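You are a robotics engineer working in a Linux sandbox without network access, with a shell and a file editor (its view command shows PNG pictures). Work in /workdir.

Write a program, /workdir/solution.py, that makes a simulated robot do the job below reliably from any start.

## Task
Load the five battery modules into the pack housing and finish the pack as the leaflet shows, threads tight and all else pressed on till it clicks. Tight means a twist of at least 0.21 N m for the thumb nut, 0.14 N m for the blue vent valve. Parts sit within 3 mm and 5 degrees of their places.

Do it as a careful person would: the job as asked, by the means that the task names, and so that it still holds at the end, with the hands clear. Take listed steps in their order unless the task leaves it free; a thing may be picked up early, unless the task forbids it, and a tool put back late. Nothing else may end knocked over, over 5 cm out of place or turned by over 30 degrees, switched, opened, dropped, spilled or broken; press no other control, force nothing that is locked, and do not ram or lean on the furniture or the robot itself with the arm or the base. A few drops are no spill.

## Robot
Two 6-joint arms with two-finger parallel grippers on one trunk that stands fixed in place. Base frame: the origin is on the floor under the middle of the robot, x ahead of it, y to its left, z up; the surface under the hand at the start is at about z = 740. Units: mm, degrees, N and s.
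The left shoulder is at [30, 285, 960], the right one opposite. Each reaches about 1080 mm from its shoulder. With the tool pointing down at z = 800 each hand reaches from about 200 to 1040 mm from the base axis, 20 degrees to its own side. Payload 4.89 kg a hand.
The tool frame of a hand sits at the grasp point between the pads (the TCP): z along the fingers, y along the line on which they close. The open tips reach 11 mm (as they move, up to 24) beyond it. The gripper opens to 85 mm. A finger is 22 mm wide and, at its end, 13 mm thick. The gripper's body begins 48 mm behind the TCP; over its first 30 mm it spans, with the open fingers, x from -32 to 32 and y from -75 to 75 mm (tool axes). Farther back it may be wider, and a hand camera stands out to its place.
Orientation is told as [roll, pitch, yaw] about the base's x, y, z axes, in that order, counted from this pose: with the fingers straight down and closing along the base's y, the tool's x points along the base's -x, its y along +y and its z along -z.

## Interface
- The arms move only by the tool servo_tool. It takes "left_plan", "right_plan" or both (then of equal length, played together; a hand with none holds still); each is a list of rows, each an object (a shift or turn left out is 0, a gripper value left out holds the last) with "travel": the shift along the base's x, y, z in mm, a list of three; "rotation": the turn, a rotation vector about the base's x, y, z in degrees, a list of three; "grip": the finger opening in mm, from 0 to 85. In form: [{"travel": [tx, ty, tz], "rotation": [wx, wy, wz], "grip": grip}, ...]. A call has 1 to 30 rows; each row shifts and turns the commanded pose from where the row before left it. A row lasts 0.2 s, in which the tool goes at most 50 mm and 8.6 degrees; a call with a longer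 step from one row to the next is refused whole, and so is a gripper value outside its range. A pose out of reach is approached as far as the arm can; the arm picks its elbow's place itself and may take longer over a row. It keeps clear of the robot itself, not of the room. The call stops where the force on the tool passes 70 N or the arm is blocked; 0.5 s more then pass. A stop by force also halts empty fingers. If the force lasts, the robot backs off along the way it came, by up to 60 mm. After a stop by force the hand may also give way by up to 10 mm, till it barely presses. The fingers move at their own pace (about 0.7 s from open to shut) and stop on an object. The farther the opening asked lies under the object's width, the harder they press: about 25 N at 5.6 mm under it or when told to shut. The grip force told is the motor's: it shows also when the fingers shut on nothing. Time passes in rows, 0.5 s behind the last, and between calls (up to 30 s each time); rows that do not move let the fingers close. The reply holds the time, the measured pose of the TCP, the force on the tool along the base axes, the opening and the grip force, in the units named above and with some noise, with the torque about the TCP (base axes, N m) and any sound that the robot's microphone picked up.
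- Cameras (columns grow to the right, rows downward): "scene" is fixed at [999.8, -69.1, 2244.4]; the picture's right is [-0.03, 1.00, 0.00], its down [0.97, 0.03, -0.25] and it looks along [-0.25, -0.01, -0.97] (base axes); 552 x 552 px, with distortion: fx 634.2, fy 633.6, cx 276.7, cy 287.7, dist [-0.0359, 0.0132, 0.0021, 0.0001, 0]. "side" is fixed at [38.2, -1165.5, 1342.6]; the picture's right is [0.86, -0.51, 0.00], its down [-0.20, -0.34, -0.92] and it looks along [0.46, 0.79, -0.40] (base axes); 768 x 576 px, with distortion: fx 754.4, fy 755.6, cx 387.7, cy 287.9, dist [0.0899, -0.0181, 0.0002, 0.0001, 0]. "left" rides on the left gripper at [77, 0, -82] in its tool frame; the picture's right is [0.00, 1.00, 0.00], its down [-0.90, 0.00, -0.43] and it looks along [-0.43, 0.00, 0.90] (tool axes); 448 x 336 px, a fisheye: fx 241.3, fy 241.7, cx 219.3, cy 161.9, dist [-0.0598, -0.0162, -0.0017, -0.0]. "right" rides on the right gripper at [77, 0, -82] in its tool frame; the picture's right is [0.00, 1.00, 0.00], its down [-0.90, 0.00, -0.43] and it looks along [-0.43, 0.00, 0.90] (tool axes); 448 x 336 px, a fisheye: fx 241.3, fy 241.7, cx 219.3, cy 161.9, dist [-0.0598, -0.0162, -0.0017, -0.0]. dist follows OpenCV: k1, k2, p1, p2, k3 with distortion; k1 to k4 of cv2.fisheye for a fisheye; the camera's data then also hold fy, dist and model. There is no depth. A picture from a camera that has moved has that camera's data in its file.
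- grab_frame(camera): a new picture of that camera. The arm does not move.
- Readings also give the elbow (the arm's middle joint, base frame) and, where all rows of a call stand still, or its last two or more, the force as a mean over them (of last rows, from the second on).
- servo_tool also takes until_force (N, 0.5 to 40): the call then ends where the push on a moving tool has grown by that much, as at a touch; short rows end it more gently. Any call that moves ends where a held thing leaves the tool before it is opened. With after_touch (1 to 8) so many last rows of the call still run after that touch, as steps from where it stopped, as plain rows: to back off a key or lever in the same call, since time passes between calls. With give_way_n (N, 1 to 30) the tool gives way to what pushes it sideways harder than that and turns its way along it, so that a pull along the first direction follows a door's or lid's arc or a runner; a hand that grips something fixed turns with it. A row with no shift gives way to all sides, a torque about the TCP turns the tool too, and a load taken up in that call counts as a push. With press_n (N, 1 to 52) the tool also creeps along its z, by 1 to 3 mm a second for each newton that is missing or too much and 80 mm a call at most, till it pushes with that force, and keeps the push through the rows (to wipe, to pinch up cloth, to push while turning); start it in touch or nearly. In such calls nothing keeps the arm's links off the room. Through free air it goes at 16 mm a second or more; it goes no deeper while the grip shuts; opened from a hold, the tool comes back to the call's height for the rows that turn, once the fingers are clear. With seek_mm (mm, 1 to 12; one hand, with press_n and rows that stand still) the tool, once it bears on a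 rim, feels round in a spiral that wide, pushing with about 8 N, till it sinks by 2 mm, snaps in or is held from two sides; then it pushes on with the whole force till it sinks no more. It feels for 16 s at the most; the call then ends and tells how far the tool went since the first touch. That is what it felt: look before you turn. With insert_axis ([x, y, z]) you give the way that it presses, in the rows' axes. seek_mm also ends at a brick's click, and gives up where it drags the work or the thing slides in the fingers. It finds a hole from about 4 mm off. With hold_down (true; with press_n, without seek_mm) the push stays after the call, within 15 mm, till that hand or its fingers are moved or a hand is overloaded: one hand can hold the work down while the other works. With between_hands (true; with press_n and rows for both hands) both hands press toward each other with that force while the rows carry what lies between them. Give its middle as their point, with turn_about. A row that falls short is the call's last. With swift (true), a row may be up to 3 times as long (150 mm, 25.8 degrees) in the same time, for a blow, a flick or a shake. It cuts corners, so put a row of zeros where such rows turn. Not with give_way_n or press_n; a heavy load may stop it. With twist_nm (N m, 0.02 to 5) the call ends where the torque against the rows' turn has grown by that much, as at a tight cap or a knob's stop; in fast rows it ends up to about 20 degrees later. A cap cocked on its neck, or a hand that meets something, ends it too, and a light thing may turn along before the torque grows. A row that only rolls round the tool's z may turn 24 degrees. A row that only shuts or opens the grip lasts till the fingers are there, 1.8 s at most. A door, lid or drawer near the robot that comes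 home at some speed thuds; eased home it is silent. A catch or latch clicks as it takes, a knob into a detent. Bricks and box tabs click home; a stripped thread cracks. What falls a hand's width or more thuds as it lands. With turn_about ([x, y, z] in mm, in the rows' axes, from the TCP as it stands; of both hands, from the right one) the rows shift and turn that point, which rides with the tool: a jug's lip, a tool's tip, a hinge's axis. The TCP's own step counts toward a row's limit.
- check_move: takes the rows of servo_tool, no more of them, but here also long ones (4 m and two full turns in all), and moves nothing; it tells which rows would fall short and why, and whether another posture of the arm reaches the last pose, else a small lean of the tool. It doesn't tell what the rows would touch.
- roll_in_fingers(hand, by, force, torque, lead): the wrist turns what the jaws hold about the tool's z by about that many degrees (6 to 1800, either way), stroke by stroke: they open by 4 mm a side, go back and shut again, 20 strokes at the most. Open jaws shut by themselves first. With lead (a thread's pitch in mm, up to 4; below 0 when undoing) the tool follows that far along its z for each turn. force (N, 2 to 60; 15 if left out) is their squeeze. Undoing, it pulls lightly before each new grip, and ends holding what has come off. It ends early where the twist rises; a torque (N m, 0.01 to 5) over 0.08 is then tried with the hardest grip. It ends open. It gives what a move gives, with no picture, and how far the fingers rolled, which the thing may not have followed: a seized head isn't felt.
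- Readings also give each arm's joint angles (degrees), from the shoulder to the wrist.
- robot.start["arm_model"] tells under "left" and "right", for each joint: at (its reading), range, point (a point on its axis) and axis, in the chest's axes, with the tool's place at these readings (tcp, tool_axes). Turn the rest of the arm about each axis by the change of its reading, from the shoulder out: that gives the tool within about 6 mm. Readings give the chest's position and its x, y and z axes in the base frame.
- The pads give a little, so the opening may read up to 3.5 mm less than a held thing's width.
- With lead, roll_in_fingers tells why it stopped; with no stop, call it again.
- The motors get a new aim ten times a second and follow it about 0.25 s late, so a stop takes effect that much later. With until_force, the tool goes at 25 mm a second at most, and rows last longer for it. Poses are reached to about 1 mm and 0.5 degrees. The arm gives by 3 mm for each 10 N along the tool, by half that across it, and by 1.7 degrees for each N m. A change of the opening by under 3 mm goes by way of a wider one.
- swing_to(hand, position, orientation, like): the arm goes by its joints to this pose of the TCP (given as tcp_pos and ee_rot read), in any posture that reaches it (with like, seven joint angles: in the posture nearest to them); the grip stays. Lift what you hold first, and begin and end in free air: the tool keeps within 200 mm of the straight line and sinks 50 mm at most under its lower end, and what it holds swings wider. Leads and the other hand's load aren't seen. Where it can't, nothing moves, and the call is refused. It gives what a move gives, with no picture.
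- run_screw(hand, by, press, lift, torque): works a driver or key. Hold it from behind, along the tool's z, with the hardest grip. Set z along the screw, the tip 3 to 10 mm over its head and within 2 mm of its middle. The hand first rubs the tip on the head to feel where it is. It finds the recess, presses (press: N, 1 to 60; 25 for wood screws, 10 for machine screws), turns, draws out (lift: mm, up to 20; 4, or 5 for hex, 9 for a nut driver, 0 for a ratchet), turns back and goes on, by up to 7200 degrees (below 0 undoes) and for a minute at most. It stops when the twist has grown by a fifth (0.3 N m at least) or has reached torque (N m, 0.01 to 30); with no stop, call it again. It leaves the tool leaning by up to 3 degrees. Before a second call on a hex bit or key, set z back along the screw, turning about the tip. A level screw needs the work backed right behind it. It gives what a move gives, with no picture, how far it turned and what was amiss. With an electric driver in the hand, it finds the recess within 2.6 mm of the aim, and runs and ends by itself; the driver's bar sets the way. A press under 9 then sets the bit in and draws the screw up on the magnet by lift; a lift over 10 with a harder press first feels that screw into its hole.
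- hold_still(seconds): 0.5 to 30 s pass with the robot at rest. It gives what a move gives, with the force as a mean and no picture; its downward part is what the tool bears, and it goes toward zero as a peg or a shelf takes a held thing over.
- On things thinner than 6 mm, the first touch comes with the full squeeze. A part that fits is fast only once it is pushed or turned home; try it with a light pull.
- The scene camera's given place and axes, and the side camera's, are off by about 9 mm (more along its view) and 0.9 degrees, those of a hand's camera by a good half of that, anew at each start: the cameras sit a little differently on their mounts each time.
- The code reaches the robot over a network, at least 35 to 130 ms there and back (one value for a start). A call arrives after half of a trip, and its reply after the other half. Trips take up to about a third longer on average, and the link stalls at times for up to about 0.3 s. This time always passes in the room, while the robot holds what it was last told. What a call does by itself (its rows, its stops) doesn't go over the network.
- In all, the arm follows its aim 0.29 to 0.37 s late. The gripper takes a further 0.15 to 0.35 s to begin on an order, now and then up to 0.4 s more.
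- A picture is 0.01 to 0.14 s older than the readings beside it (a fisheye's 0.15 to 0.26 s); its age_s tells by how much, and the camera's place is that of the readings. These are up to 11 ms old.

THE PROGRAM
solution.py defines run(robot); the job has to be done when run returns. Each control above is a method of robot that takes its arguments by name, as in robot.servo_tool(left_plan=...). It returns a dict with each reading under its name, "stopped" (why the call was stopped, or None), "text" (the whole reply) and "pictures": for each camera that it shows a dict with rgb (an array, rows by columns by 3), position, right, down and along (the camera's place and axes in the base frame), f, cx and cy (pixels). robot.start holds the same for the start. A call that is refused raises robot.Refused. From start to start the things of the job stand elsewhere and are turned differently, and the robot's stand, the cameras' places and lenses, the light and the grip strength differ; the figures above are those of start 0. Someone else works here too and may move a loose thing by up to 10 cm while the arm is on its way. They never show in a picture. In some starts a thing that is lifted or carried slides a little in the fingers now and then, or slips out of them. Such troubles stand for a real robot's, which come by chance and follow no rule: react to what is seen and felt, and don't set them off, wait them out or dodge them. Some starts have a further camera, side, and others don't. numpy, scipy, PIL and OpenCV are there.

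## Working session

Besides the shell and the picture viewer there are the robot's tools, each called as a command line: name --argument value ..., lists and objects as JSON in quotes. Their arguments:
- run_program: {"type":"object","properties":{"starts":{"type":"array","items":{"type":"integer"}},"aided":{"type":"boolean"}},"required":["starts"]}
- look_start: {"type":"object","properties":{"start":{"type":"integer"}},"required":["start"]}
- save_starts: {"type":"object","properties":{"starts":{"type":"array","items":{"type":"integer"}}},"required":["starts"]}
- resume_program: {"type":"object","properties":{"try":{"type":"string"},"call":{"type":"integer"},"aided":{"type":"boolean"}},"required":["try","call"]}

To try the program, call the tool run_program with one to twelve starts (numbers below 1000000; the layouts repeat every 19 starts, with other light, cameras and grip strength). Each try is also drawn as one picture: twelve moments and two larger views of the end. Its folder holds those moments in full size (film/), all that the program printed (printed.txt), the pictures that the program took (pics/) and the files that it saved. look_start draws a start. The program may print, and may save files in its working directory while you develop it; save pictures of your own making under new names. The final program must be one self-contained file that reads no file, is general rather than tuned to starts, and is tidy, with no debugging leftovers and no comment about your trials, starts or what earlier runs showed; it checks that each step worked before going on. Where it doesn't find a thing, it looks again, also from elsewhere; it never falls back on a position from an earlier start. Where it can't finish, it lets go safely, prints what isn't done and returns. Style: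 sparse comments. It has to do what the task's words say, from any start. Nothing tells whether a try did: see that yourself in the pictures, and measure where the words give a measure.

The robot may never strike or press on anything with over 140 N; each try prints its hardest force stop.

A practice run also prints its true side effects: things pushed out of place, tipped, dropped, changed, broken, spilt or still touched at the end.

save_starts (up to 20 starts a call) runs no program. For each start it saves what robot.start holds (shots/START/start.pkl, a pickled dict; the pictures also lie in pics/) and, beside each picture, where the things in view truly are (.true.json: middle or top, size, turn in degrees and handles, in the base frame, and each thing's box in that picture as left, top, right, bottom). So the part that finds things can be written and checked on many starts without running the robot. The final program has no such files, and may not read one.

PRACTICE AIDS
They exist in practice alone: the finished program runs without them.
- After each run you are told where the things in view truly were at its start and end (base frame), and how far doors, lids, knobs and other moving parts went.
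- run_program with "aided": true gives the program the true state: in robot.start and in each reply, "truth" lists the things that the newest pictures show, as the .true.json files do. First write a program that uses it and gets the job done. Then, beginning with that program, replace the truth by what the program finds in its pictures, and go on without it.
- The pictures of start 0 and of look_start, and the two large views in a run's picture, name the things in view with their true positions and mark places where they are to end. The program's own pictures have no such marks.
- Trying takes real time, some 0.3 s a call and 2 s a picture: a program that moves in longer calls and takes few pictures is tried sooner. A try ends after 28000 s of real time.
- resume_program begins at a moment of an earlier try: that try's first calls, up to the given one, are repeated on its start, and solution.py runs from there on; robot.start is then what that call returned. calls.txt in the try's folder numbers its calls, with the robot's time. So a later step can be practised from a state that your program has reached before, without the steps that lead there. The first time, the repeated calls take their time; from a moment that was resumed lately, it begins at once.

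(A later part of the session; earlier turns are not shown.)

```bash
cd /workdir; cat src/p2_vision.py
```

```text
# ---------------------------------------------------------------- pictures

class View:
    """A picture with its camera's pose; hand is the hand's pose for a camera that rides on one."""

    def __init__(self, camera, picture, correction, hand=None, opening=85):
        self.camera, self.hand, self.opening = camera, hand, opening
        self.rgb = np.array(picture['rgb'], np.float32) + 3
        if hand is None:
            axes = np.array([picture[key] for key in ('right', 'down', 'along')], float).T
            self.nominal = np.r_[np.c_[Rotation.from_matrix(axes).as_matrix(), picture['position']], [[0, 0, 0, 1]]]
        else:
            self.nominal = hand @ CAMERA_MOUNT
        self.pose = self.nominal @ correction
        self.focus = np.array([picture['f'], picture.get('fy', picture['f'])])
        self.centre = np.array([picture['cx'], picture['cy']])
        self.dist = picture.get('dist', [0] * 5)
        self.fisheye = picture.get('model') == 'fisheye'
        self.usable = self.find_usable()
        self.rgb *= 110 / self.table_colour()

    @property
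    def eye(self):
        return self.pose[:3, 3]

    def project(self, points):
        q = (points - self.eye) @ self.pose[:3, :3]
        if self.fisheye:
            r = np.hypot(q[..., 0], q[..., 1])
            angle = np.minimum(np.arctan2(r, q[..., 2]), 1.45)
            scale = angle * np.polyval([*self.dist[3::-1], 1], angle ** 2) / np.maximum(r, 1e-9)
            return q[..., :2] * scale[..., None] * self.focus + self.centre
        x, y = np.moveaxis(np.clip(q[..., :2] / np.maximum(q[..., 2:], 1e-3), -1.2, 1.2), -1, 0)
        k1, k2, p1, p2, k3 = self.dist
        r2 = x * x + y * y
        gain = np.polyval([k3, k2, k1, 1], r2)
        return np.stack([x * gain + 2 * p1 * x * y + p2 * (r2 + 2 * x * x),
                         y * gain + p1 * (r2 + 2 * y * y) + 2 * p2 * x * y], -1) * self.focus + self.centre

    def find_usable(self):
        mask = np.zeros(self.rgb.shape[:2], np.uint8)
        mask[3:-3, 3:-3] = 1
        if self.hand is not None:
            rows, columns = np.indices(mask.shape)
            mask[np.hypot(columns - self.centre[0], rows - self.centre[1]) > 222] = 0
            for x0, x1, y0, y1, low in gripper_boxes(self.opening)[:4]:
                for s in (-1, 1):
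                    solid = Prism(box(x0 - 1, x1 + 1, s * y0, s * (y1 + 2)), low - 1, 70)
                    outline = self.project(apply(self.hand, solid.points))
                    cv2.fillConvexPoly(mask, cv2.convexHull(outline.round().astype(np.int32)), 0)
        return cv2.erode(mask, np.ones((3, 3), np.uint8))

    def table_colour(self):
        """The table is the large bluish surface; all colours are told relative to it."""
        rgb = cv2.blur(self.rgb, (5, 5))
        rgb = rgb[(self.usable > 0) & (rgb.max(2) > 45)]
        blueness = np.log(rgb[:, 2] / rgb[:, 0])
        return np.median(rgb[abs(blueness - np.percentile(blueness, 88)) < .1], 0)

    def sample(self, image, pixels, method=cv2.INTER_LINEAR):
        return cv2.remap(image, pixels.astype(np.float32), None, method)

    def measure(self, edges, span):
        """Finds each edge near where it should be: pixel, normal, and whether it was seen."""
        point, along, out, contrast = np.split(edges, 4, 1)
        pixel = self.project(point)
        along = self.project(point + .2 * along) - pixel
        along /= norm(along, axis=1, keepdims=True) + 1e-12
        normal = along[:, ::-1] * [-1, 1]
        normal *= np.sign(((self.project(point + .2 * out) - pixel) * normal).sum(1))[:, None]
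        steps = np.arange(-span - 1, span + 1.01, .5)
        line = pixel[:, None] + steps[:, None] * normal[:, None]
        colours = sum(self.sample(self.rgb, line + k * along[:, None], cv2.INTER_CUBIC) for k in (-1, 0, 1)) / 3
        profile = (colours * contrast[:, None]).sum(2)
        fall = profile[:, :-2] - profile[:, 2:]
        a, b, c, steps = fall[:, :-2], fall[:, 1:-1], fall[:, 2:], steps[2:-2]
        peaks = np.where((b >= a) & (b >= c), b, 0)
        best = np.arange(len(point)), np.argmax(peaks * np.exp(-.5 * (steps / span) ** 2), 1)
        offset = steps[best[1]] + .25 * (a[best] - c[best]) / np.minimum(a[best] - 2 * b[best] + c[best], -1e-6)
        return pixel + normal * offset[:, None], normal, peaks[best] > 4.5

    def visible(self, points):
        return self.sample(self.usable, self.project(points)[None], cv2.INTER_NEAREST)[0] > 0

    def colours(self):
        """Masks of the colours, judged against the table's colour nearby."""
        rgb = cv2.GaussianBlur(self.rgb, (0, 0), .6)
        relative = np.log(rgb / 110)
        plain = np.float32(self.usable * (np.ptp(relative, axis=2) < .15) * (abs(relative.mean(2)) < .6))
        table = (cv2.GaussianBlur(rgb * plain[..., None], (0, 0), 16) + .03 * 110) / (
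            cv2.GaussianBlur(plain, (0, 0), 16)[..., None] + .03)
        r, g, b = np.moveaxis(np.log(rgb / table), -1, 0)
        warm, cool, light = r - g - .16, b - g + .13, np.maximum(np.maximum(r, g), b)
        strength, hue = np.hypot(warm, cool), np.degrees(np.arctan2(cool, warm))

        def within(first, last, least=.27):
            return ((hue - first) % 360 < last - first) & (strength > least)

        is_ = {'red': within(-23, 30, .35), 'orange': within(-62, -23), 'yellow': within(-112, -62),
               'green': within(-185, -112, .2), 'blue': (b - g > .13) & (b - r > .13)}
        coloured = is_['red'] | is_['orange'] | is_['yellow'] | is_['green'] | is_['blue']
        is_['white'] = is_['metal'] = ~coloured & (r > .42) & (strength < .27)
        is_['dark'] = is_['grey'] = ~coloured & ~is_['white'] & ((r - b > .125) | (light < -.8))
        is_['table'] = ~coloured & ~is_['white'] & ~is_['dark']
        is_['brass'] = within(-112, -52) | is_['white']
        is_['paper'] = is_['white'] | is_['yellow'] | is_['orange']
        is_['hole'] = cv2.morphologyEx(r.copy(), cv2.MORPH_BLACKHAT, disc_kernel(11 if self.fisheye else 3)) > .15
        is_['solid'] = ~is_['hole']
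        return is_


Fit = namedtuple('Fit', 'pose quality points pixels normals')
ON_TABLE = (30, 30, 0, 0, 0, 20)


def fit(view, kind, pose, freedom=ON_TABLE, spans=(6, 4, 3, 2, 2), axes=np.eye(4)):
    """Moves the model till its edges lie on the picture's; freedom is its leeway along and about axes."""
    freedom = np.array(freedom, float)
    free = np.flatnonzero(freedom)
    pivot = frame(*apply(pose, [0, 0, kind.top / 2]))
    pivot[:3, :3] = axes[:3, :3]
    start, shift = inv(pivot) @ pose, np.zeros(6)

    def moved(by):
        return pivot @ frame(*by) @ start

    for span in spans:
        pose = moved(shift)
        local = kind.edges(apply(inv(pose), view.eye))
        edges = np.c_[apply(pose, local[:, :3]), local[:, 3:6] @ pose[:3, :3].T, local[:, 6:9] @ pose[:3, :3].T,
                      local[:, 9:]]
        shown = view.visible(edges[:, :3]) if len(edges) else np.zeros(0, bool)
        if shown.sum() < 10:
            return Fit(pose, 0, *np.zeros((3, 0, 3)))
        pixels, normals, seen = view.measure(edges[shown], span)
        points, pixels, normals = local[shown][seen, :3], pixels[seen], normals[seen]

        def misfit(by):
            return ((view.project(apply(moved(by), points)) - pixels) * normals).sum(1)

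        error = misfit(shift)
        slope = np.array([(misfit(shift + 1e-3 * np.eye(6)[k]) - error) / 1e-3 for k in free]).T
        prior, step = 1 / freedom[free] ** 2, np.zeros(len(free))
        for _ in range(12):
            weighted = slope.T / (1 + ((error + slope @ step) / (.2 * span)) ** 2)
            step = -np.linalg.solve(weighted @ slope + np.diag(prior), weighted @ error + prior * shift[free])
        shift[free] += step
    close = abs(error + slope @ step) < .8
    return Fit(moved(shift), close.sum() / max(shown.sum(), .4 * len(local)), points[close], pixels[close],
               normals[close])


class Plan:
    """A picture's colours laid out on a level plane, in which the models are sought."""
    CELL = 2.0
    CORNER = np.array([250.0, -800.0])
    SHAPE = (600, 800)

    def __init__(self, view, table=TABLE):
        self.view, self.table, self.level = view, table, table + 15
        grid = np.moveaxis(np.indices(self.SHAPE), 0, -1) * self.CELL + self.CORNER
        points = np.dstack([grid, np.full(self.SHAPE, self.level)])
        pixels = view.project(points)
        steep = norm(grid - view.eye[:2], axis=2) < 1.6 * (view.eye[2] - self.level)
        self.open = view.sample(view.usable, pixels, cv2.INTER_NEAREST) * steep.astype(np.float32)
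        self.maps = {name: view.sample(np.float32(mask), pixels) for name, mask in view.colours().items()}
        self.tabletop = self.find_tabletop()

    def find_tabletop(self):
        _, labels, stats, _ = cv2.connectedComponentsWithStats(
            cv2.erode(np.uint8(self.maps['table'] * self.open > .5), disc_kernel(2)))
        wide = 1 + np.flatnonzero(stats[1:, 4] > .25 * stats[1:, 4].max(initial=0))
        hull = np.zeros(self.SHAPE, np.uint8)
        if len(wide):
            cv2.fillConvexPoly(hull, cv2.convexHull(cv2.findNonZero(np.uint8(np.isin(labels, wide)))), 1)
        return hull

    def cells(self, points):
        eye = self.view.eye
        scale = (eye[2] - self.level) / np.maximum(eye[2] - points[:, 2:], 30)
        return (eye[:2] + (points[:, :2] - eye[:2]) * scale - self.CORNER) / self.CELL

    def draw(self, image, corner, pose, prism, value):
        outline = self.cells(apply(pose, prism.points))[:, ::-1] - corner[::-1]
        cv2.fillConvexPoly(image, cv2.convexHull((outline * 16).round().astype(np.int32)), value, shift=4)

    def shadow(self, part):
        mask = np.zeros(self.SHAPE, np.uint8)
        for prism in part.kind.prisms:
            self.draw(mask, np.zeros(2), part.pose, prism, 1)
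        return mask

    def cover(self, part):
        """Takes what this part explains out of the search."""
        self.open *= 1 - cv2.dilate(self.shadow(part), np.ones((5, 5), np.uint8))

    def shares(self, part):
        """How much of the part's place is open to view, and how much of it shows bare table."""
        place = self.shadow(part) > 0
        if not place.any():
            return 0, 0
        return self.open[place].mean(), (self.open * self.maps['table'])[place].mean()

    def match(self, kind, pose, reach):
        """The best score of the model within reach (mm) of this pose, and its pose there."""
        cells = self.cells(apply(pose, kind.points))
        corner = np.floor(cells.min(0)).astype(int) - 5
        size = np.ceil(cells.max(0)).astype(int) + 6 - corner
        slack = int(reach / self.CELL)
        low, high = corner - slack, corner + size + slack
        if size.max() > 500 or (high <= 0).any() or (low >= self.SHAPE).any():
            return -1, pose
        eye = apply(inv(pose), self.view.eye)
        order = range(len(kind.prisms))
        if kind is not HOUSING:
            order = sorted(order, key=lambda i: (kind.prisms[i].z1 * np.sign(eye[2] - kind.top / 2),
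                                                 -norm(kind.prisms[i].outline.mean(0) - eye[:2])))
        picture = np.zeros(size, np.uint8)
        names = [None, *sorted({prism.colour for prism in kind.prisms if prism.colour})]
        for i in order:
            self.draw(picture, corner, pose, kind.prisms[i], 1 + names.index(kind.prisms[i].colour))
        body = (picture > 0).astype(np.uint8)
        ring = cv2.dilate(body, disc_kernel(4)) - cv2.dilate(body, disc_kernel(2))

        def window(image):
            inside = image[max(low[0], 0):high[0], max(low[1], 0):high[1]]
            before = np.maximum(-low, 0)
            return np.pad(inside, np.c_[before, high - low - before - inside.shape])

        open_ = window(self.open)

        def share(name, region, least):
            region = np.float32(region)
            return cv2.matchTemplate(window(self.maps[name]) * open_, region, cv2.TM_CCORR) / np.maximum(
                cv2.matchTemplate(open_, region, cv2.TM_CCORR), least * region.sum() + 1e-3)

        score = weights = 0
        for k, name in enumerate(names):
            region = picture == k + 1
            if name and region.any():
                score = score + share(name, region, .7) * region.sum() ** .5
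                weights += region.sum() ** .5
        score = score / max(weights, 1) * (.25 + .75 * share('table', ring, .35))
        best = np.unravel_index(np.argmax(score), score.shape)
        shift = (np.array(best) - slack) * self.CELL
        height = apply(pose, [0, 0, kind.top / 2])[2]
        shift *= (self.view.eye[2] - height) / (self.view.eye[2] - self.level)
        return score[best], frame(*shift) @ pose

    def blobs(self, name, least):
        """Middle and extent (mm) of the patches of a colour."""
        mask = np.uint8(self.maps[name] * self.open * self.tabletop > .5)
        mask = cv2.morphologyEx(mask, cv2.MORPH_OPEN, disc_kernel(1))
        _, _, stats, middles = cv2.connectedComponentsWithStats(mask)
        return [(middle[::-1] * self.CELL + self.CORNER, max(stat[2:4]) * self.CELL)
                for stat, middle in zip(stats[1:], middles[1:]) if stat[4] * self.CELL ** 2 > least]

    def search(self, kind, poses, reach):
        score, pose = max((self.match(kind, pose, reach) for pose in poses), key=lambda found: found[0])
        return self.match(kind, pose, 8) if score > 0 else (score, pose)

    def find_housing(self):
        poses = [frame(600, 0, self.table, yaw=yaw) for yaw in range(-40, 41, 4)]
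        score, pose = self.search(HOUSING, poses, 330)
        return self.search(HOUSING, [pose @ frame(yaw=yaw) for yaw in (-2, -1, 0, 1, 2)], 20)

    def find_leaflet(self):
        lean = frame(pitch=-LEAFLET_SLOPE)
        pose, turns, reach = frame(900, 0, self.table), range(-30, 31, 6), 330
        for _ in range(3):
            score, pose = self.search(LEAFLET, [pose @ frame(yaw=yaw) @ lean for yaw in turns], reach)
            pose, turns, reach = pose @ inv(lean), range(-6, 7, 2), 60
        return score, fit(self.view, LEAFLET, pose @ lean, spans=(8, 6, 4, 3, 2)).pose

    def offers(self, kind):
        """Poses of this kind that would explain one of the patches of its colour."""
        key = kind.prisms[0]
        base = frame(*-key.outline.mean(0), self.table + (BAR_REST if kind is BAR else 0))
        turns = np.arange(0, kind.period or 1, 3 if kind is BAR else 12)
        for middle, extent in self.blobs(key.colour, .3 * cv2.contourArea(np.float32(key.outline))):
            poses = [frame(*middle, yaw=yaw) @ base for yaw in turns]
            score, pose = self.search(kind, poses, min(extent / 2, 60) + 6)
            if score > .6:
                result = fit(self.view, kind, pose, (4, 4, 0, 0, 0, 6 * bool(kind.period)),
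                             (5, 3, 2, 2) if self.view.fisheye else (3, 2, 2))
                if result.quality > .4:
                    yield Part(kind, result.pose, score * result.quality), score

    def find_parts(self, kinds):
        """The parts that stand on the table; large ones explain a patch before small ones."""
        found = []
        for group in ([kind for kind in kinds if kind.length > 60], [kind for kind in kinds if kind.length <= 60]):
            for _ in range(3):
                count = len(found)
                offers = [offer for kind in group for offer in self.offers(kind)]
                for part, score in sorted(offers, key=lambda offer: -offer[0].trust):
                    if self.match(part.kind, part.pose, 2)[0] > max(.58, score - .15):
                        found.append(part)
                        self.cover(part)
                if len(found) == count:
                    break
        return found


def calibrate(views, housing):
    """The housing's pose and the corrections of the cameras' mounts that fit all views best."""
    cameras = sorted({view.camera for view in views})
    start = numbers(housing)
    leeway = np.r_[50, 50, 1.5, 5, np.ravel([[10] * 3 + [.9] * 3 if camera == 'scene' else [6] * 3 + [.6] * 3
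                                             for camera in cameras])]

    def unpack(x):
        corrections = {camera: frame(*x[4 + 6 * k:10 + 6 * k]) for k, camera in enumerate(cameras)}
        for view in views:
            view.pose = view.nominal @ corrections[view.camera]
        return frame(*start[:3] + x[:3], yaw=start[5] + x[3]), corrections

    def misfit(x):
        pose, _ = unpack(x)
        errors = np.concatenate([((view.project(apply(pose, found.points)) - found.pixels) * found.normals).sum(1)
                                 for view, found in zip(views, fits) if found.quality > .3])
        return np.r_[errors / (1 + (errors / .6) ** 2) ** .25, x / leeway]

    guesses = [Plan(view).search(HOUSING, [housing @ frame(yaw=yaw) for yaw in (-2, 0, 2)], 50)[1] for view in views]
    fits = [fit(view, HOUSING, guess, (8, 8, 8, 1, 1, 2)) for view, guess in zip(views, guesses)]
    x = np.zeros(len(leeway))
    for spans in ((6, 4, 2), (3, 2), (2,), (2,)):
        x = least_squares(misfit, x, x_scale=leeway, max_nfev=25).x
        housing, corrections = unpack(x)
        slack = np.array([1, 1, 1, .2, .2, .2]) * (2 if len(spans) > 1 else .05)
        fits = [fit(view, HOUSING, housing, slack, spans) for view in views]
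    return housing, corrections, [found.quality for found in fits]


def disc_kernel(radius):
    return cv2.getStructuringElement(cv2.MORPH_ELLIPSE, (2 * radius + 1,) * 2)


@dataclass(eq=False)
class Part:
    kind: Kind
    pose: np.ndarray
    trust: float = 1

    @property
    def xy(self):
        return self.pose[:2, 3]

    @property
    def points(self):
        return apply(self.pose, self.kind.points)
```

```bash
cd /workdir; cat src/p3_arm.py src/dev_tail.py
```

```text
# ---------------------------------------------------------------- the arms

UP = np.array([0, 0, 1, 0, 0, 0.])


class Trouble(Exception):
    """A step didn't go as it should."""


class Arm:
    """One arm. Its aim is where its rows have sent it, with a yaw that counts whole turns."""

    def __init__(self, robot, name):
        self.robot, self.name, self.side = robot, name, SIDES[name]
        self.reply = robot.start
        self.shoulder = np.add(robot.start['chest position'], robot.start['arm_model'][name]['point'][0])
        self.correction = np.eye(4)
        self.held = None
        self.sync()

    def read(self, key):
        return np.array(self.reply[f'{self.name}_{key}'], float)

    @property
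    def measured(self):
        joints, angles = self.read('joint angles'), self.read('ee_rot')
        angles[2] += 360 * round((self.side * (joints[6] - joints[0]) - angles[2]) / 360)
        return np.r_[self.read('tcp_pos'), angles]

    @property
    def pose(self):
        return frame(*self.measured)

    @property
    def opening(self):
        return float(self.read('grip_width'))

    @property
    def wrench(self):
        return np.r_[self.read('force'), self.read('moment')]

    @property
    def turn(self):
        return self.posture(self.pose)[2]

    def grips(self, kind):
        return abs(self.opening - kind.width) < 3.5 and self.read('grasp_force') > 5

    def sync(self):
        self.aim, self.doubt = self.measured, 1

    def posture(self, hand):
        """Stretch of the arm, its azimuth, the turn of the last joint, and points on the wrist."""
        axis = hand[:3, 2]
        wrist = hand[:3, 3] + 242 * axis
        dx, dy, _ = wrist - self.shoulder
        azimuth = np.arctan2(dy, dx) + self.side * np.arcsin(min(1, 134 / np.hypot(dx, dy)))
        lateral = np.array([-np.sin(azimuth), np.cos(azimuth), 0])
        outward = np.cross(lateral, axis) / norm(np.cross(lateral, axis))
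        forearm = wrist - 100 * outward + self.side * 134 * lateral
        turn = np.arctan2(np.cross(outward, hand[:3, 0]) @ axis, outward @ hand[:3, 0])
        return (norm(forearm - self.shoulder), np.degrees(azimuth), np.degrees(turn),
                np.array([wrist, wrist - 100 * outward, forearm]))

    def reaches(self, hand):
        stretch, _, turn, _ = self.posture(hand)
        return stretch < 808 and abs(turn) < 163 and self.side * hand[1, 3] > -290

    def unwound(self, hand):
        _, azimuth, turn, _ = self.posture(hand)
        goal = numbers(hand)
        goal[5] += 360 * round((azimuth + turn - goal[5]) / 360)
        return goal

    def play(self, rows, **options):
        self.reply = self.robot.servo_tool(**{f'{self.name}_plan': rows}, **options)
        return self.reply['stopped']

    def rest(self, rows=3):
        self.play([{}] * rows)

    def grip(self, opening):
        self.play([{'grip': float(np.clip(opening, 0, 85))}])

    def go(self, goal, pace=45, rest=0, grip=None, **options):
        """Goes straight to goal; tells whether a touch that was asked for ended the way."""
        change = goal - self.aim
        count = int(np.ceil(max(norm(change[:3]) / pace, norm(change[3:]) / 8, 1)))
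        poses = [frame(*at) for at in np.linspace(self.aim, goal, count + 1)]
        rows = [{'travel': (b - a)[:3, 3].tolist(),
                 'rotation': Rotation.from_matrix((b @ inv(a))[:3, :3]).as_rotvec(degrees=True).tolist()}
                for a, b in zip(poses, poses[1:])] + [{}] * rest
        if grip is not None:
            rows[0]['grip'] = float(np.clip(grip, 0, 85))
        for first in range(0, len(rows), 30):
            if self.play(rows[first:first + 30], **options):
                if 'until_force' in options and 'as was asked' in self.reply['text']:
                    self.aim = np.r_[goal[:2], self.measured[2], goal[3:]]
                    return True
                self.sync()
                raise Trouble(self.reply['stopped'])
        self.aim = np.array(goal, float)
        self.doubt += min(.5, norm(change[:3]) / 500 + norm(change[3:]) / 200)
        if norm((self.aim - self.measured)[:2]) > 10:
            self.sync()
            raise Trouble('the arm fell short')
        return False

    def go_level(self, z, **options):
        return self.go(np.r_[self.aim[:2], z, self.aim[3:]], **options)

    def trim(self):
        """Corrects the aim by a share of the error at rest in free air."""
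        gain = self.doubt / (self.doubt + 1)
        self.aim = self.aim + gain * (self.measured - self.aim)
        self.doubt = self.doubt * (1 - gain) + .02

    def line_up(self, goal):
        for height in (12, 9, 6, 3):
            self.go(goal + height * UP, pace=20, rest=2 if height == 12 else 1)
            self.trim()
        self.go(goal, rest=4)

    def twirl(self, angle, sink=0, rest=0, **options):
        """Turns about the upright axis; tells whether a twist that was asked for ended the turn."""
        count = int(np.ceil(abs(angle) / 20))
        rows = [{'rotation': [0, 0, float(angle / count)], 'travel': [0, 0, float(-sink / count)]}] * count
        if self.play(rows + [{}] * rest, **options):
            self.sync()
            if 'torque grew' not in self.reply['text']:
                raise Trouble(self.reply['stopped'])
            return True
        self.aim = self.aim + [0, 0, -sink, 0, 0, angle]
        return False

    def look(self):
        self.rest(2)
        picture = self.robot.grab_frame(camera=self.name)['pictures'][self.name]
        return View(self.name, picture, self.correction, self.pose, self.opening)

    def facing(self, point, distance, roll, pitch, yaw):
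        """The hand's pose in which its camera looks at point."""
        turn = frame(0, 0, 0, roll, pitch, yaw)
        return frame(*point - apply(turn @ CAMERA_MOUNT, [0, 0, distance])) @ turn


import pickle, time, traceback
LOG = open('log.txt', 'w')
def log(*a):
    print(*[np.round(x, 2).tolist() if isinstance(x, (np.ndarray, float, np.floating)) else x for x in a], file=LOG, flush=True)
class Recorder:
    def __init__(s, robot):
        s.r, s.start, s.Refused, s.n, s.last, s.calls = robot, robot.start, robot.Refused, 0, robot.start, 0
    def __getattr__(s, name):
        def call(**k):
            o = getattr(s.r, name)(**k); s.calls += 1
            if name == 'grab_frame':
                p = dict(o['pictures'][k['camera']]); p['camera'] = k['camera']; p['truth'] = o.get('truth')
                p['rgb'] = cv2.imencode('.png', np.asarray(p['rgb']))[1]
                p.update({key: v for key, v in s.last.items() if key.startswith(('left_', 'right_'))})
                pickle.dump(p, open(f'v{s.n:03d}.pkl', 'wb')); log(f'   #{s.calls} view {s.n}', k['camera']); s.n += 1
                return o
            s.last = o; h = 'left' if 'left_plan' in k or k.get('hand') == 'left' else 'right'
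            ex = [l[:110] for l in o['text'].split('\n') if not l.startswith(('t:', 'left_', 'right_', 'chest', 'left joints', 'right joints', 'stops so far'))]
            f = lambda key: ' '.join(str(x) for x in o[f'{h}_{key}'])
            log(f'   #{s.calls} {o["t"]}', h[0], len(k.get(h + '_plan', [])), f('tcp_pos'), 'R', f('ee_rot'), 'F', f('force'), 'M', f('moment'), 'g', o[h + '_grip_width'], o[h + '_grasp_force'], ' | '.join(ex))
            return o
        return call
_run = run
def run(robot):
    t = time.time()
    try: _run(Recorder(robot))
    except Exception: print(traceback.format_exc()[-1500:])
    print('real', round(time.time() - t), 'cpu', round(time.process_time()))
```

```bash
cd /workdir; cat src/p4_job.py
```

```text
# ---------------------------------------------------------------- the bench

Grasp = namedtuple('Grasp', 'cost arm part hand room direct')
SPARE = 9            # opening beyond a part's width
HEADROOM = 100       # over the table, on the way
RELAY = 30           # cost of setting a part down to grip it anew


@cache
def holds(kind):
    """Ways to hold a part, least effort first: whether it can be fitted so, and the hand's pose in its frame."""
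    found = []
    for shift, side, high, pitch, roll, yaw in product(
            kind.shifts, (0, 1.5, -1.5, 3, -3), (False, True), (0, 15, -15, 25, -25, 35, -35, 45, -45),
            (0, 8, -8, 16, -16) if kind.period else (0,), range(0, 360, 180 if kind.period else 15)):
        plain = not (high or pitch or roll or kind is MODULE and abs(shift) > 25)
        if (side or high) and (pitch or roll) or kind is BAR and not plain:
            continue
        hold = frame(shift, side * bool(kind.period), kind.top + 1 if high else kind.tips + 6, roll, pitch, yaw)
        hold = hold @ frame(0, side * (not kind.period), tip_reach(kind.width) - 6)
        hold = frame(z=max(0, 2 - lowest_point(hold, kind.width + SPARE))) @ hold
        effort = (abs(shift) / 8 * (1 + 3 * (kind is MODULE and not plain)) + side ** 2 + 8 * high + abs(pitch) / 3
                  + abs(roll) * 1.2 + RELAY * (not plain))
        found.append((effort, plain, hold))
    return sorted(found, key=lambda hold: hold[0])


def centred(kind, pose):
    """A part's pose in the hand's frame once the pads have shut on it."""
    x, _, z, roll, pitch, yaw = numbers(pose)
    axis = pose[:3, 2]
    lean = frame(x, 0, z, pitch=np.degrees(np.arctan2(axis[0], axis[2])))
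    return lean @ frame(yaw=180 * round(yaw / 180) if kind.period else yaw)


@dataclass
class Load:
    """A part in the fingers: its pose in the hand's frame, as it is and as the camera showed it."""
    kind: Kind
    pose: np.ndarray
    origin: np.ndarray
    seen: Fit = None


class Bench:
    """What is known of the table, and how the hands move over it."""

    def __init__(self, robot):
        self.robot = robot
        self.arms = [Arm(robot, name) for name in SIDES]
        self.scene_correction = np.eye(4)
        self.todo, self.fitted, self.loose = list(JOB), [], []
        self.table, self.housing, self.leaflet = TABLE, None, None
        self.leaflet_points, self.spots = np.full((1, 3), 1e4), None

    def scene(self):
        return View('scene', self.robot.grab_frame(camera='scene')['pictures']['scene'], self.scene_correction)

    def park(self, arm):
        home = frame(290, 540 * arm.side, self.table + 320)
        if norm(arm.aim[:3] - home[:3, 3]) > 10:
            self.travel(arm, home)

    def clear_view(self):
        for arm in self.arms:
            self.park(arm)
        self.arms[0].rest(2)
        return self.scene()

    def get_bearings(self):
        """Finds the housing and the leaflet, and calibrates the cameras on the housing."""
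        for _ in range(3):
            scene = self.clear_view()
            score, guess = Plan(scene).find_housing()
            if score < .3:
                continue
            self.locate_leaflet(scene, guess)
            views = [scene]
            for arm in self.arms:
                for y, distance, roll, pitch, yaw in ((60, 250, 0, 0, 70), (0, 230, 0, 25, 0), (40, 250, 0, -15, 0),
                                                      (0, 240, -22, 10, 0), (-40, 220, 0, 0, -10),
                                                      (0, 230, 0, 0, -100), (60, 240, 0, 0, -170)):
                    hand = arm.facing(apply(guess, [24, y * arm.side, 30]), distance,
                                      roll * arm.side, pitch, yaw * arm.side)
                    if arm.reaches(hand):
                        self.visit(arm, hand, 85)
                        views.append(arm.look())
            housing, corrections, qualities = calibrate(views, guess)
            if all(sum(view.camera == arm.name and quality > .6 for view, quality in zip(views, qualities)) >= 4
                   for arm in self.arms):
                self.table, self.housing = housing[2, 3], housing
                self.scene_correction = corrections['scene']
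                for arm in self.arms:
                    arm.correction = corrections[arm.name]
                self.locate_leaflet(scene, housing)
                self.refresh(scene)
                return
        raise Trouble("the housing wasn't found")

    def locate_leaflet(self, scene, housing):
        plan = Plan(scene, self.table)
        plan.cover(Part(HOUSING_SOLID, housing))
        score, pose = plan.find_leaflet()
        if score < .3:
            raise Trouble("the leaflet wasn't found")
        self.leaflet = Part(LEAFLET, pose)
        self.leaflet_points = apply(pose, np.mgrid[0:302:21j, -214:214:30j, 4:5].reshape(3, -1).T)
        inner = cv2.erode(plan.tabletop, disc_kernel(40))[::10, ::10]
        self.spots = np.argwhere(inner) * 10 * Plan.CELL + Plan.CORNER

    def refresh(self, view):
        """Brings the list of loose parts up to date with a picture and returns those measured in it."""
        plan = Plan(view, self.table)
        for part in [Part(HOUSING_SOLID, self.housing), self.leaflet, *self.fitted]:
            plan.cover(part)
        kept, shown = [], []
        for part in self.loose:
            open_, bare = plan.shares(part)
            if open_ > (.75 if part.kind is BAR else .6) and view.visible(part.points).mean() > .9:
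                shown.append(part)
            elif open_ < .15 or bare < .5 * open_:
                kept.append(part)
        for part in kept:
            plan.cover(part)
        found = plan.find_parts(list(dict.fromkeys(step.kind for step in self.todo)))
        for part in shown:
            if np.subtract(*plan.shares(part)) > .4:
                kept.append(Part(part.kind, part.pose, .9 * part.trust))
        self.loose = kept + found
        return found

    def search(self, kind):
        """Looks for a part from above, then with the hands from close by."""
        def known():
            return any(part.kind is kind and part.trust > .3 for part in self.loose)

        if not known():
            self.refresh(self.clear_view())
        for arm in self.arms:
            for x, y in ((520, 330), (520, 560), (780, 540), (780, 330), (760, 110), (450, 110)):
                hand = frame(x, self.housing[1, 3] + y * arm.side, self.table + 210)
                if not known() and arm.reaches(hand) and self.room(arm, hand, 85, self.leaflet_points) > 20:
                    self.visit(arm, hand, 85)
                    self.refresh(arm.look())
        if not known():
            raise Trouble(f"no {kind.name} was found")

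    def obstacles(self, but=None):
        parts = [Part(HOUSING_SOLID, self.housing), *self.fitted, *self.loose]
        return np.vstack([self.leaflet_points] + [part.points for part in parts if part is not but])

    def room(self, arm, hand, opening, points):
        wrist = norm(points[:, None] - arm.posture(hand)[3], axis=2).min(initial=999) - 70
        return min(wrist, clearance(hand, opening, points))

    def aloft(self, arm, hand, load=None):
        """The pose over hand at which all that it carries passes over everything."""
        lowest = lowest_point(hand, 0)
        if load:
            lowest = min(lowest, apply(hand @ load.pose, load.kind.points)[:, 2].min())
        return frame(z=max(0, self.table + HEADROOM - lowest)) @ hand

    def travel(self, arm, hand, grip=None):
        """Goes up, over to the place above hand, and round the leaflet where that is in the way."""
        leaflet = cKDTree(self.leaflet_points)

        def room(at):
            pose = frame(*at)
            gap = self.room(arm, pose, 85, self.leaflet_points)
            if arm.held:
                gap = min(gap, leaflet.query(apply(pose @ arm.held.pose, arm.held.kind.points[::3]))[0].min())
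            return gap if arm.posture(pose)[0] < 813 else -99

        def back(at):
            return np.r_[min(at[0] - 60, self.leaflet_points[:, 0].min() - 170), at[1:]]

        start = np.r_[self.aloft(arm, frame(*arm.aim), arm.held)[:3, 3], arm.aim[3:]]
        end = arm.unwound(self.aloft(arm, hand, arm.held))
        least = min(20, room(start) - 2, room(end) - 2)
        for way in ([start, end], [start, back(start), end], [start, back(end), end],
                    [start, back(start), back(end), end]):
            if all(room(at) > least for a, b in zip(way, way[1:]) for at in np.linspace(a, b, 25)):
                break
        else:
            raise Trouble('there is no clear way')
        if start[2] > arm.aim[2] + 1:
            arm.go(start, pace=25 if arm.held else 45)
        for at in way[1:]:
            arm.go(at, grip=grip)

    def visit(self, arm, hand, grip=None):
        for other in self.arms:
            if other is not arm:
                self.park(other)
        self.travel(arm, hand, grip)

    def seat(self, step):
        return self.housing @ frame(step.x, step.y, step.z, yaw=step.yaw)

    def placing(self, arm, step, load):
        """The best pose of the hand with the load in its seat, or None."""
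        seat, options = self.seat(step), []
        points = self.obstacles()
        points = points[norm(points[:, :2] - seat[:2, 3], axis=1) < 200]
        for yaw in np.arange(0, 360, step.kind.period or 30):
            hand = seat @ frame(yaw=yaw) @ inv(load.pose)
            if arm.reaches(hand) and arm.reaches(self.aloft(arm, hand, load)):
                room = clearance(hand, step.kind.width + 6, points)
                turn = abs(arm.unwound(hand)[5] - arm.aim[5]) if arm.held else 0
                swing = abs(wrap(heading(seat) + yaw - heading(load.origin)))
                if room > 1.5 and (step.kind is not BAR or swing < 90):
                    options.append((2 * max(0, 8 - room) + turn / 90, hand))
        return min(options, key=lambda option: option[0])[1] if options else None

    def best_grasp(self, step):
        """The cheapest grasp on any part of the step's kind."""
        self.search(step.kind)
        kind, best, direct = step.kind, None, {}
        parts = [part for part in self.loose if part.kind is kind and part.trust > .3]
        around = {}
        for part in parts:
            points = self.obstacles(but=part)
            around[part] = points[norm(points[:, :2] - part.xy, axis=1) < 330]
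        for effort, plain, hold in holds(kind):
            if best and effort > best.cost:
                break
            for arm, part in product(self.arms, parts):
                hand, load = part.pose @ hold, Load(kind, centred(kind, inv(hold)), part.pose)
                if not (arm.reaches(hand) and arm.reaches(self.aloft(arm, hand, load))):
                    continue
                sweep = np.vstack([around[part] - [0, 0, down] for down in ((0, 15, 30) if tilt(hold) > 1 else (0,))])
                room = self.room(arm, hand, kind.width + SPARE, sweep)
                if room < .7:
                    continue
                key = arm, *load.pose[:3, 3].round(), round(heading(hold)) * bool(kind.period)
                if plain and key not in direct:
                    direct[key] = self.placing(arm, step, load) is not None
                way = arm.unwound(hand) - arm.aim
                there = norm(way[:2]) < 12 and norm(way[3:]) < 8
                cost = (effort + 60 / (1 + min(room, 12)) + RELAY * (plain and not direct[key]) + 6 * (not there)
                        + norm(way[:2]) / 200 + abs(way[5]) / 90 + 60 * max(0, .55 - part.trust))
                if not best or cost < best.cost:
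                    best = Grasp(cost, arm, part, hand, room, plain and direct[key])
        if not best:
            self.loose = [part for part in self.loose if part.kind is not kind]
            raise Trouble(f'there is no way to grip the {kind.name}')
        return best

    def free_spot(self, arm, step):
        """The pose of the hand that sets its load down where a hand can take it straight to its seat."""
        load, seat, points = arm.held, self.seat(step), self.obstacles()
        if load.kind is BAR:
            return load.origin @ inv(load.pose)
        placers = [other for other in self.arms if other.reaches(frame(*seat[:2, 3], self.table + 150))]
        flat = cKDTree(points[:, :2])
        spots = self.spots[flat.query(self.spots)[0] > load.kind.width / 2 + 25]
        local = apply(inv(self.housing), np.c_[spots, np.zeros(len(spots))])
        spots = spots[(abs(local[:, 0] - 24) > 112) | (abs(local[:, 1]) > 225)]
        behind = apply(inv(self.leaflet.pose), np.c_[spots, np.full(len(spots), self.table)])
        spots = spots[(behind[:, 2] > 0) | (abs(behind[:, 1]) > 260)]
        for spot in sorted(spots, key=lambda xy: norm(xy - arm.aim[:2]) + norm(xy - seat[:2, 3])):
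            above = frame(*spot, self.table + 170)
            for yaw in sorted(range(0, 360, 30), key=lambda yaw: abs(wrap(yaw))):
                part = Part(load.kind, frame(*spot, self.table, yaw=heading(frame(*arm.aim) @ load.pose) + yaw))
                hand = part.pose @ inv(load.pose)
                if (any(other.reaches(above) for other in placers)
                        and arm.reaches(hand) and arm.reaches(self.aloft(arm, hand, load))
                        and flat.query(part.points[:, :2])[0].min() > 25
                        and self.room(arm, hand, load.kind.width + SPARE, points) > 8):
                    return hand
        raise Trouble('there is no free spot')


# ---------------------------------------------------------------- the work

class Assembler(Bench):

    def see_load(self, arm, guess):
        """The load's pose in the hand's frame as its camera shows it."""
        view = arm.look()
        found = fit(view, arm.held.kind, view.hand @ guess, (3, .5, 1.5, .3, 3, .3), (8, 5, 3, 2, 2), view.hand)
        pose = inv(view.hand) @ found.pose
        points = arm.held.kind.points[view.visible(apply(found.pose, arm.held.kind.points))]
        moved = norm(view.project(apply(found.pose, points)) - view.project(apply(view.hand @ guess, points)), axis=1)
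        return found._replace(pose=pose), moved.mean() if len(moved) else np.inf

    def approach(self, step):
        """Brings a hand over a part and returns the grasp that its last look confirms."""
        grasp = self.best_grasp(step)
        for _ in range(6):
            arm, over = grasp.arm, frame(z=self.table + 112 - lowest_point(grasp.hand, 85)) @ grasp.hand
            if step.kind is BAR:
                over = arm.facing(grasp.part.pose[:3, 3], 250, 0, 0, wrap(heading(grasp.part.pose) + 90, 180))
            self.visit(arm, over if step.kind is BAR else grasp.hand, 85)
            found = self.refresh(arm.look())
            arm.trim()
            planned, grasp = grasp, self.best_grasp(step)
            change = arm.unwound(grasp.hand) - arm.unwound(planned.hand)
            if grasp.arm is arm and norm(change[:2]) < 25 and norm(change[3:]) < 20:
                if grasp.part in found:
                    return grasp
                grasp.part.trust *= .7
                grasp = self.best_grasp(step)
        raise Trouble(f"the {step.kind.name} wasn't seen from close by")

    def pick(self, step):
        """Takes up a part; returns the arm and whether it can go straight to the seat."""
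        _, arm, part, hand, room, direct = self.approach(step)
        kind, goal = part.kind, arm.unwound(hand)
        self.travel(arm, hand)
        arm.grip(kind.width + SPARE)
        if room < 5:
            arm.line_up(goal + 55 * UP)
        if arm.go(goal, pace=5, rest=1, until_force=5):
            arm.go_level(arm.aim[2] + 30)
            raise Trouble(f'the fingers met something over the {kind.name}')
        arm.grip(kind.width - 12)
        arm.rest(2)
        load = arm.held = Load(kind, centred(kind, inv(arm.pose) @ part.pose), part.pose)
        load.seen, moved = self.see_load(arm, load.pose)
        log('GRIP', kind.name, numbers(load.pose), 'seen', numbers(load.seen.pose) - numbers(load.pose), load.seen.quality, moved)
        if not arm.grips(kind) or direct and (moved > 6 or load.seen.quality < .3):
            arm.held = None
            arm.grip(max(arm.opening, kind.width) + SPARE)
            raise Trouble(f"the {kind.name} wasn't where it had been seen")
        self.loose.remove(part)
        return arm, direct

    def check_load(self, arm):
        load = arm.held
        seen, moved = self.see_load(arm, load.seen.pose)
        log('LOAD', load.kind.name, numbers(seen.pose) - numbers(load.seen.pose), seen.quality, load.seen.quality, moved)
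        if not arm.grips(load.kind):
            raise Trouble(f'the {load.kind.name} slipped out')
        if moved > 2.5 or seen.quality < .5 * load.seen.quality:
            raise Trouble(f'the {load.kind.name} slid in the fingers')

    def let_go(self, arm, spare=6):
        arm.go_level(arm.measured[2])
        arm.grip(arm.opening + spare)
        arm.held = None

    def set_down(self, arm, step):
        load, hand = arm.held, self.free_spot(arm, step)
        self.visit(arm, hand)
        goal = arm.unwound(hand)
        arm.go(goal + 30 * UP, pace=20, rest=1)
        arm.go(goal - 8 * UP, pace=2.5, until_force=6 if load.kind in (MODULE, BAR) else 4)
        self.let_go(arm, SPARE + 4)
        self.loose.append(Part(load.kind, hand @ load.pose, .6))

    def enter(self, arm, step, goal):
        """Feels the part into its seat, a little to one side or the other where it catches."""
        over, along = goal + (step.entry - step.z) * UP, np.r_[frame(*goal)[:2, 0], 0, 0, 0, 0]
        arm.line_up(over + 3 * UP)
        free = arm.wrench
        for offset in (0, 0, -.9, .9, -1.8, 1.8, -3, 3):
            if arm.aim[2] < over[2]:
                arm.go_level(over[2] + 3)
                arm.go(over + offset * along + 2.5 * UP, rest=1)
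            arm.go(over + offset * along - 3.5 * UP, pace=1.5, rest=4)
            change = arm.wrench - free
            log('PROBE', step.kind.name, offset, arm.measured - over, change)
            if change[2] < step.drag and norm(change[3:5]) < .06 * step.drag:
                return
        raise Trouble(f"the {step.kind.name} doesn't go into its seat")

    def lower(self, arm, step, goal):
        level = goal[2] + step.thread
        for _ in range(3):
            arm.go_level(level - (1 if step.thread else 2.5), pace=2.5, rest=2, until_force=2 * step.drag + 3)
            log('LOWER', step.kind.name, arm.measured[2] - level)
            if arm.measured[2] < level + 2.5:
                return
        if arm.measured[2] > level + 6:
            raise Trouble(f'the {step.kind.name} sticks on its way in')

    def screw(self, arm, step, goal):
        """Runs the part down its thread stroke by stroke, then tightens it by the twist at the wrist."""
        axis = np.r_[self.seat(step)[:2, 3], 0, 0, 0, 0]
        snug, twists, zero = False, [], 0
        for move in range(70):
            if move == 0 or arm.turn < -140 or len(twists) > 24:
                arm.grip(step.kind.width + 8)
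                arm.go(axis + arm.aim * [0, 0, 1, 0, 0, 1])
                arm.twirl(158 - arm.turn + 1e-3, rest=3)
                zero, twists = arm.wrench[5], []
                arm.grip(step.kind.width - 12)
                if not arm.grips(step.kind):
                    raise Trouble(f'the {step.kind.name} left its thread')
            if not snug:
                angle = arm.turn + 158
                sink = np.clip(arm.aim[2] - goal[2] + .5, 0, THREAD_PITCH * angle / 360)
                snug = arm.twirl(-angle, sink, twist_nm=.09)
                continue
            arm.twirl(-3, rest=4)
            twists.append(arm.wrench[5] - zero)
            stalled = len(twists) > 4 and max(twists[-3:]) < max(twists[:-3]) + .01
            if twists[-1] > 1.5 * step.twist or stalled and max(twists) > 1.15 * step.twist:
                log('TIGHT', step.kind.name, np.array(twists), arm.measured[2] - goal[2])
                return
            snug = not (stalled and max(twists) < .07)
        raise Trouble(f"the {step.kind.name} doesn't get tight")

    def press(self, arm, step):
        """Presses on the part's top with the shut fingers; returns how far it stands over its place."""
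        top = np.r_[apply(self.seat(step), [0, 0, step.kind.top + tip_reach(0)]), 0, 0, arm.aim[5]]
        arm.go_level(top[2] + 22, pace=15)
        arm.grip(0)
        arm.go(top + 12 * UP, pace=10)
        for force in (step.press, 1.8 * step.press):
            arm.go(top - (2 + force / 2.2) * UP, pace=2.5, rest=2, until_force=force)
            height = arm.measured[2] - top[2]
            log('PRESS', step.kind.name, height, arm.wrench[2])
            if height < 1.3:
                break
        arm.go_level(top[2] + 22, pace=15)
        return height

    def install(self, step):
        for _ in range(3):
            arm, direct = self.pick(step)
            hand = self.placing(arm, step, arm.held) if direct else None
            if hand is not None:
                break
            self.set_down(arm, step)
        else:
            raise Trouble(f"the {step.kind.name} can't be brought to its seat")
        goal = arm.unwound(hand)
        self.visit(arm, hand)
        self.check_load(arm)
        self.enter(arm, step, goal)
        self.lower(arm, step, goal)
        if step.thread:
            self.screw(arm, step, goal)
        load, held_at = arm.held, arm.measured
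        self.let_go(arm)
        height = self.press(arm, step)
        if height > 1.8:
            arm.grip(step.kind.width + SPARE)
            arm.go(held_at + 22 * UP)
            arm.go(held_at, pace=4, until_force=5)
            arm.grip(step.kind.width - 12)
            arm.held = load
        if abs(height) > 1.8:
            raise Trouble(f"the {step.kind.name} doesn't sit in its place")

    def recover(self, step):
        """Empties the hands safely."""
        for arm in self.arms:
            arm.rest(2)
            if arm.held and arm.grips(arm.held.kind):
                self.set_down(arm, step)
            arm.held = None

    def work(self):
        self.get_bearings()
        while self.todo:
            step = self.todo[0]
            for _ in range(8):
                try:
                    self.recover(step) if any(arm.held for arm in self.arms) else None
                    self.install(step)
                    break
                except Trouble as trouble:
                    print(f'Trying again: {trouble}.')
                    log('TROUBLE', trouble)
            else:
                raise Trouble(f'the {step.kind.name} failed too often')
            self.fitted.append(Part(step.kind, self.seat(step)))
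            self.todo.pop(0)


def run(robot):
    assembler = Assembler(robot)
    try:
        assembler.work()
    except (Trouble, robot.Refused) as trouble:
        print(f'Giving up: {trouble}.')
        assembler.recover(assembler.todo[0])
    for arm in assembler.arms:
        assembler.park(arm)
    print('Not done: ' + ', '.join(step.kind.name for step in assembler.todo) if assembler.todo else 'The pack is done.')
```

View /workdir/start0/pics/000_side.png

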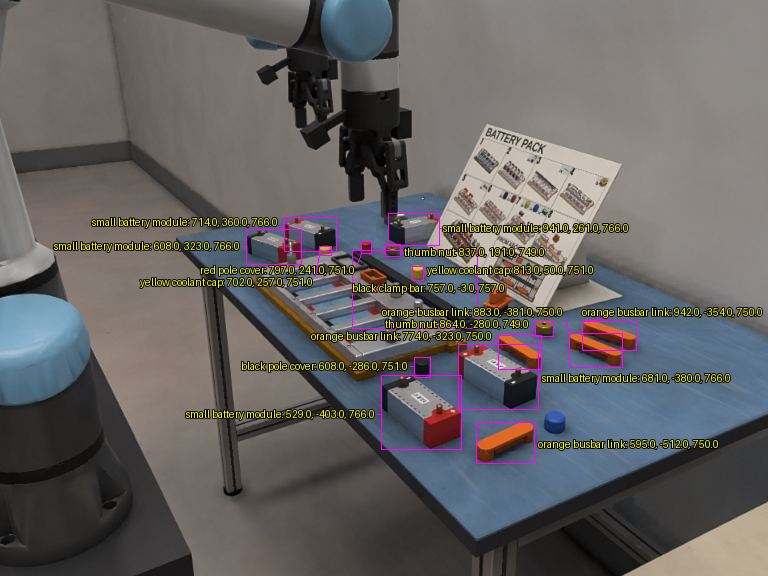

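```bash
cd /workdir; cat dev/rec.py; cat dev/t9.py; ls dev; ls runs | tail -20
```

```text
import sys,json,time,pickle,glob,os
exec(''.join(open(f).read() for f in sorted(glob.glob('/workdir/src/p[0-9]*.py'))))
np.set_printoptions(precision=2,suppress=True,linewidth=190,legacy='1.25')
NAMES={'small battery module':MODULE,'black clamp bar':BAR,'thumb nut':NUT,'orange busbar link':LINK,'red pole cover':RED_COVER,'black pole cover':BLACK_COVER,'yellow coolant cap':COOLANT_CAP}
PAL={'table':(120,90,60),'red':(0,0,255),'orange':(0,140,255),'yellow':(0,255,255),'green':(0,180,0),'blue':(255,0,0),'dark':(0,0,0),'white':(255,255,255)}
def labelimg(v):
    m=v.colours(); im=np.zeros(v.rgb.shape,np.uint8)
    for k,c in PAL.items(): im[m[k]]=c
    im[v.usable==0]=(90,0,90); return im
def show(v): return np.clip(v.rgb[...,::-1]*[1.15,1,.85],0,255).astype(np.uint8)
def overlay(v,parts,s=1,im=None):
    im=cv2.resize(show(v) if im is None else im,None,fx=s,fy=s,interpolation=cv2.INTER_CUBIC)
    for k,T in parts:
        e=k.edges(apply(inv(T),v.eye))
        if not len(e): continue
        for u in v.project(apply(T,e[:,:3])): cv2.circle(im,tuple((((u+.5)*s-.5)*16).astype(int)),8,(0,255,0),-1,16,4)
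    return im
def tile(ims,n):
    ims=list(ims)
    while len(ims)%n: ims.append(np.zeros_like(ims[0]))
    return np.vstack([np.hstack(ims[i:i+n]) for i in range(0,len(ims),n)])
def save(ims,n,name='a'): cv2.imwrite(f'/workdir/pics/{name}.png',tile(ims,n))
def folder(run,start): return f'/workdir/runs/{run:03d}_start{start}'
def load(d,n,cor=None):
    p=pickle.load(open(f'{d}/v{n:03d}.pkl','rb')); p['rgb']=cv2.imdecode(p['rgb'],1); c=p['camera']
    C=(cor or {}).get(c,np.eye(4))
    v=View(c,p,C,frame(*p[c+'_tcp_pos'],*p[c+'_ee_rot']),p[c+'_grip_width']) if c in SIDES else View(c,p,C)
    v.p=p; return v
def loadall(d,cor=None): return [load(d,n,cor) for n in range(len(glob.glob(d+'/v*.pkl')))]
def zoom(v,kind,T,r=55,s=3.4,span=3,centre=None):
    u=v.project(apply(T,[[0,0,kind.top/2] if centre is None else centre]))[0]; M=np.array([[s,0,(r-u[0])*s],[0,s,(r-u[1])*s]])
    im=cv2.warpAffine(show(v),M,(int(2*r*s),)*2,flags=cv2.INTER_CUBIC)
    e=kind.edges(apply(inv(T),v.eye)); E=np.c_[apply(T,e[:,:3]),e[:,3:6]@T[:3,:3].T,e[:,6:9]@T[:3,:3].T,e[:,9:]]; E=E[v.visible(E[:,:3])]
    if len(E):
        px,n,seen=v.measure(E,span)
        for q in v.project(E[:,:3]): cv2.circle(im,tuple(((M@[*q,1])*16).astype(int)),16,(255,0,255),-1,16,4)
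        for q in px[seen]: cv2.circle(im,tuple(((M@[*q,1])*16).astype(int)),16,(0,255,0),-1,16,4)
    return im
def log(*a): pass
KIT={s.kind:sum(t.kind is s.kind for t in JOB) for s in JOB}
class Fake:
    def __init__(s,n): s.start=pickle.load(open(f'/workdir/shots/{n%19}/start.pkl','rb'))
from rec import *
for st in map(int,sys.argv[1:]):
    d=folder(14,st); H,cor=pickle.load(open(d+'/cal.pkl','rb')); v=load(d,0,cor)
    A=Assembler(Fake(st)); A.table,A.housing=H[2,3],H; A.locate_leaflet(v,H); A.refresh(v); out=[]; t=time.time()
    A.search=lambda k:None
    print(st,{k.name:n for k,c in KIT.items() if (n:=sum(q.kind is k for q in A.loose)-c)},'mintrust',round(min(q.trust for q in A.loose),2),end=' ')
    for step in JOB:
        try:
            g=A.best_grasp(step); room=A.room(g.arm,g.hand,step.kind.width+SPARE,A.obstacles(g.part)); A.loose.remove(g.part); x=''
            if not g.direct:
                g.arm.aim=g.arm.unwound(g.hand); g.arm.held=Load(step.kind,centred(step.kind,inv(g.hand)@g.part.pose),g.part.pose); h=A.free_spot(g.arm,step); x=f' RELAY{numbers(inv(g.part.pose)@g.hand).round()}{g.part.xy.round()}->{h[:2,3].round()}'
                p=Part(step.kind,h@g.arm.held.pose); g.arm.held=None; A.loose.append(p); L=A.loose; A.loose=[q for q in L if q.kind is not step.kind]+[p]; g2=A.best_grasp(step); A.loose=L; A.loose.remove(p); x+=str(g2.direct)
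            if room<5 or x: out.append(f'{step.kind.name[:5]}:{room:.0f}{x}')
        except Trouble as e: out.append(f'!!{e}')
        A.fitted.append(Part(step.kind,A.seat(step)))
    print(round(time.time()-t),'s',out)
base0.py
base1.py
base2.py
cal1.py
cam.py
dims.py
dims2.py
geo.py
par_cam.pkl
par_tcp.pkl
rec.py
t1.py
t10.py
t2.py
t3.py
t4.py
t5.py
t6.py
t6s.py
t7.py
t8.py
t9.py
010_start0
011_start0
012_start0
012_start38
013_start0
013_start38
013_start57
013_start76
014_start1
014_start10
014_start11
014_start12
014_start17
014_start2
014_start3
014_start5
014_start6
014_start7
014_start8
014_start9
```

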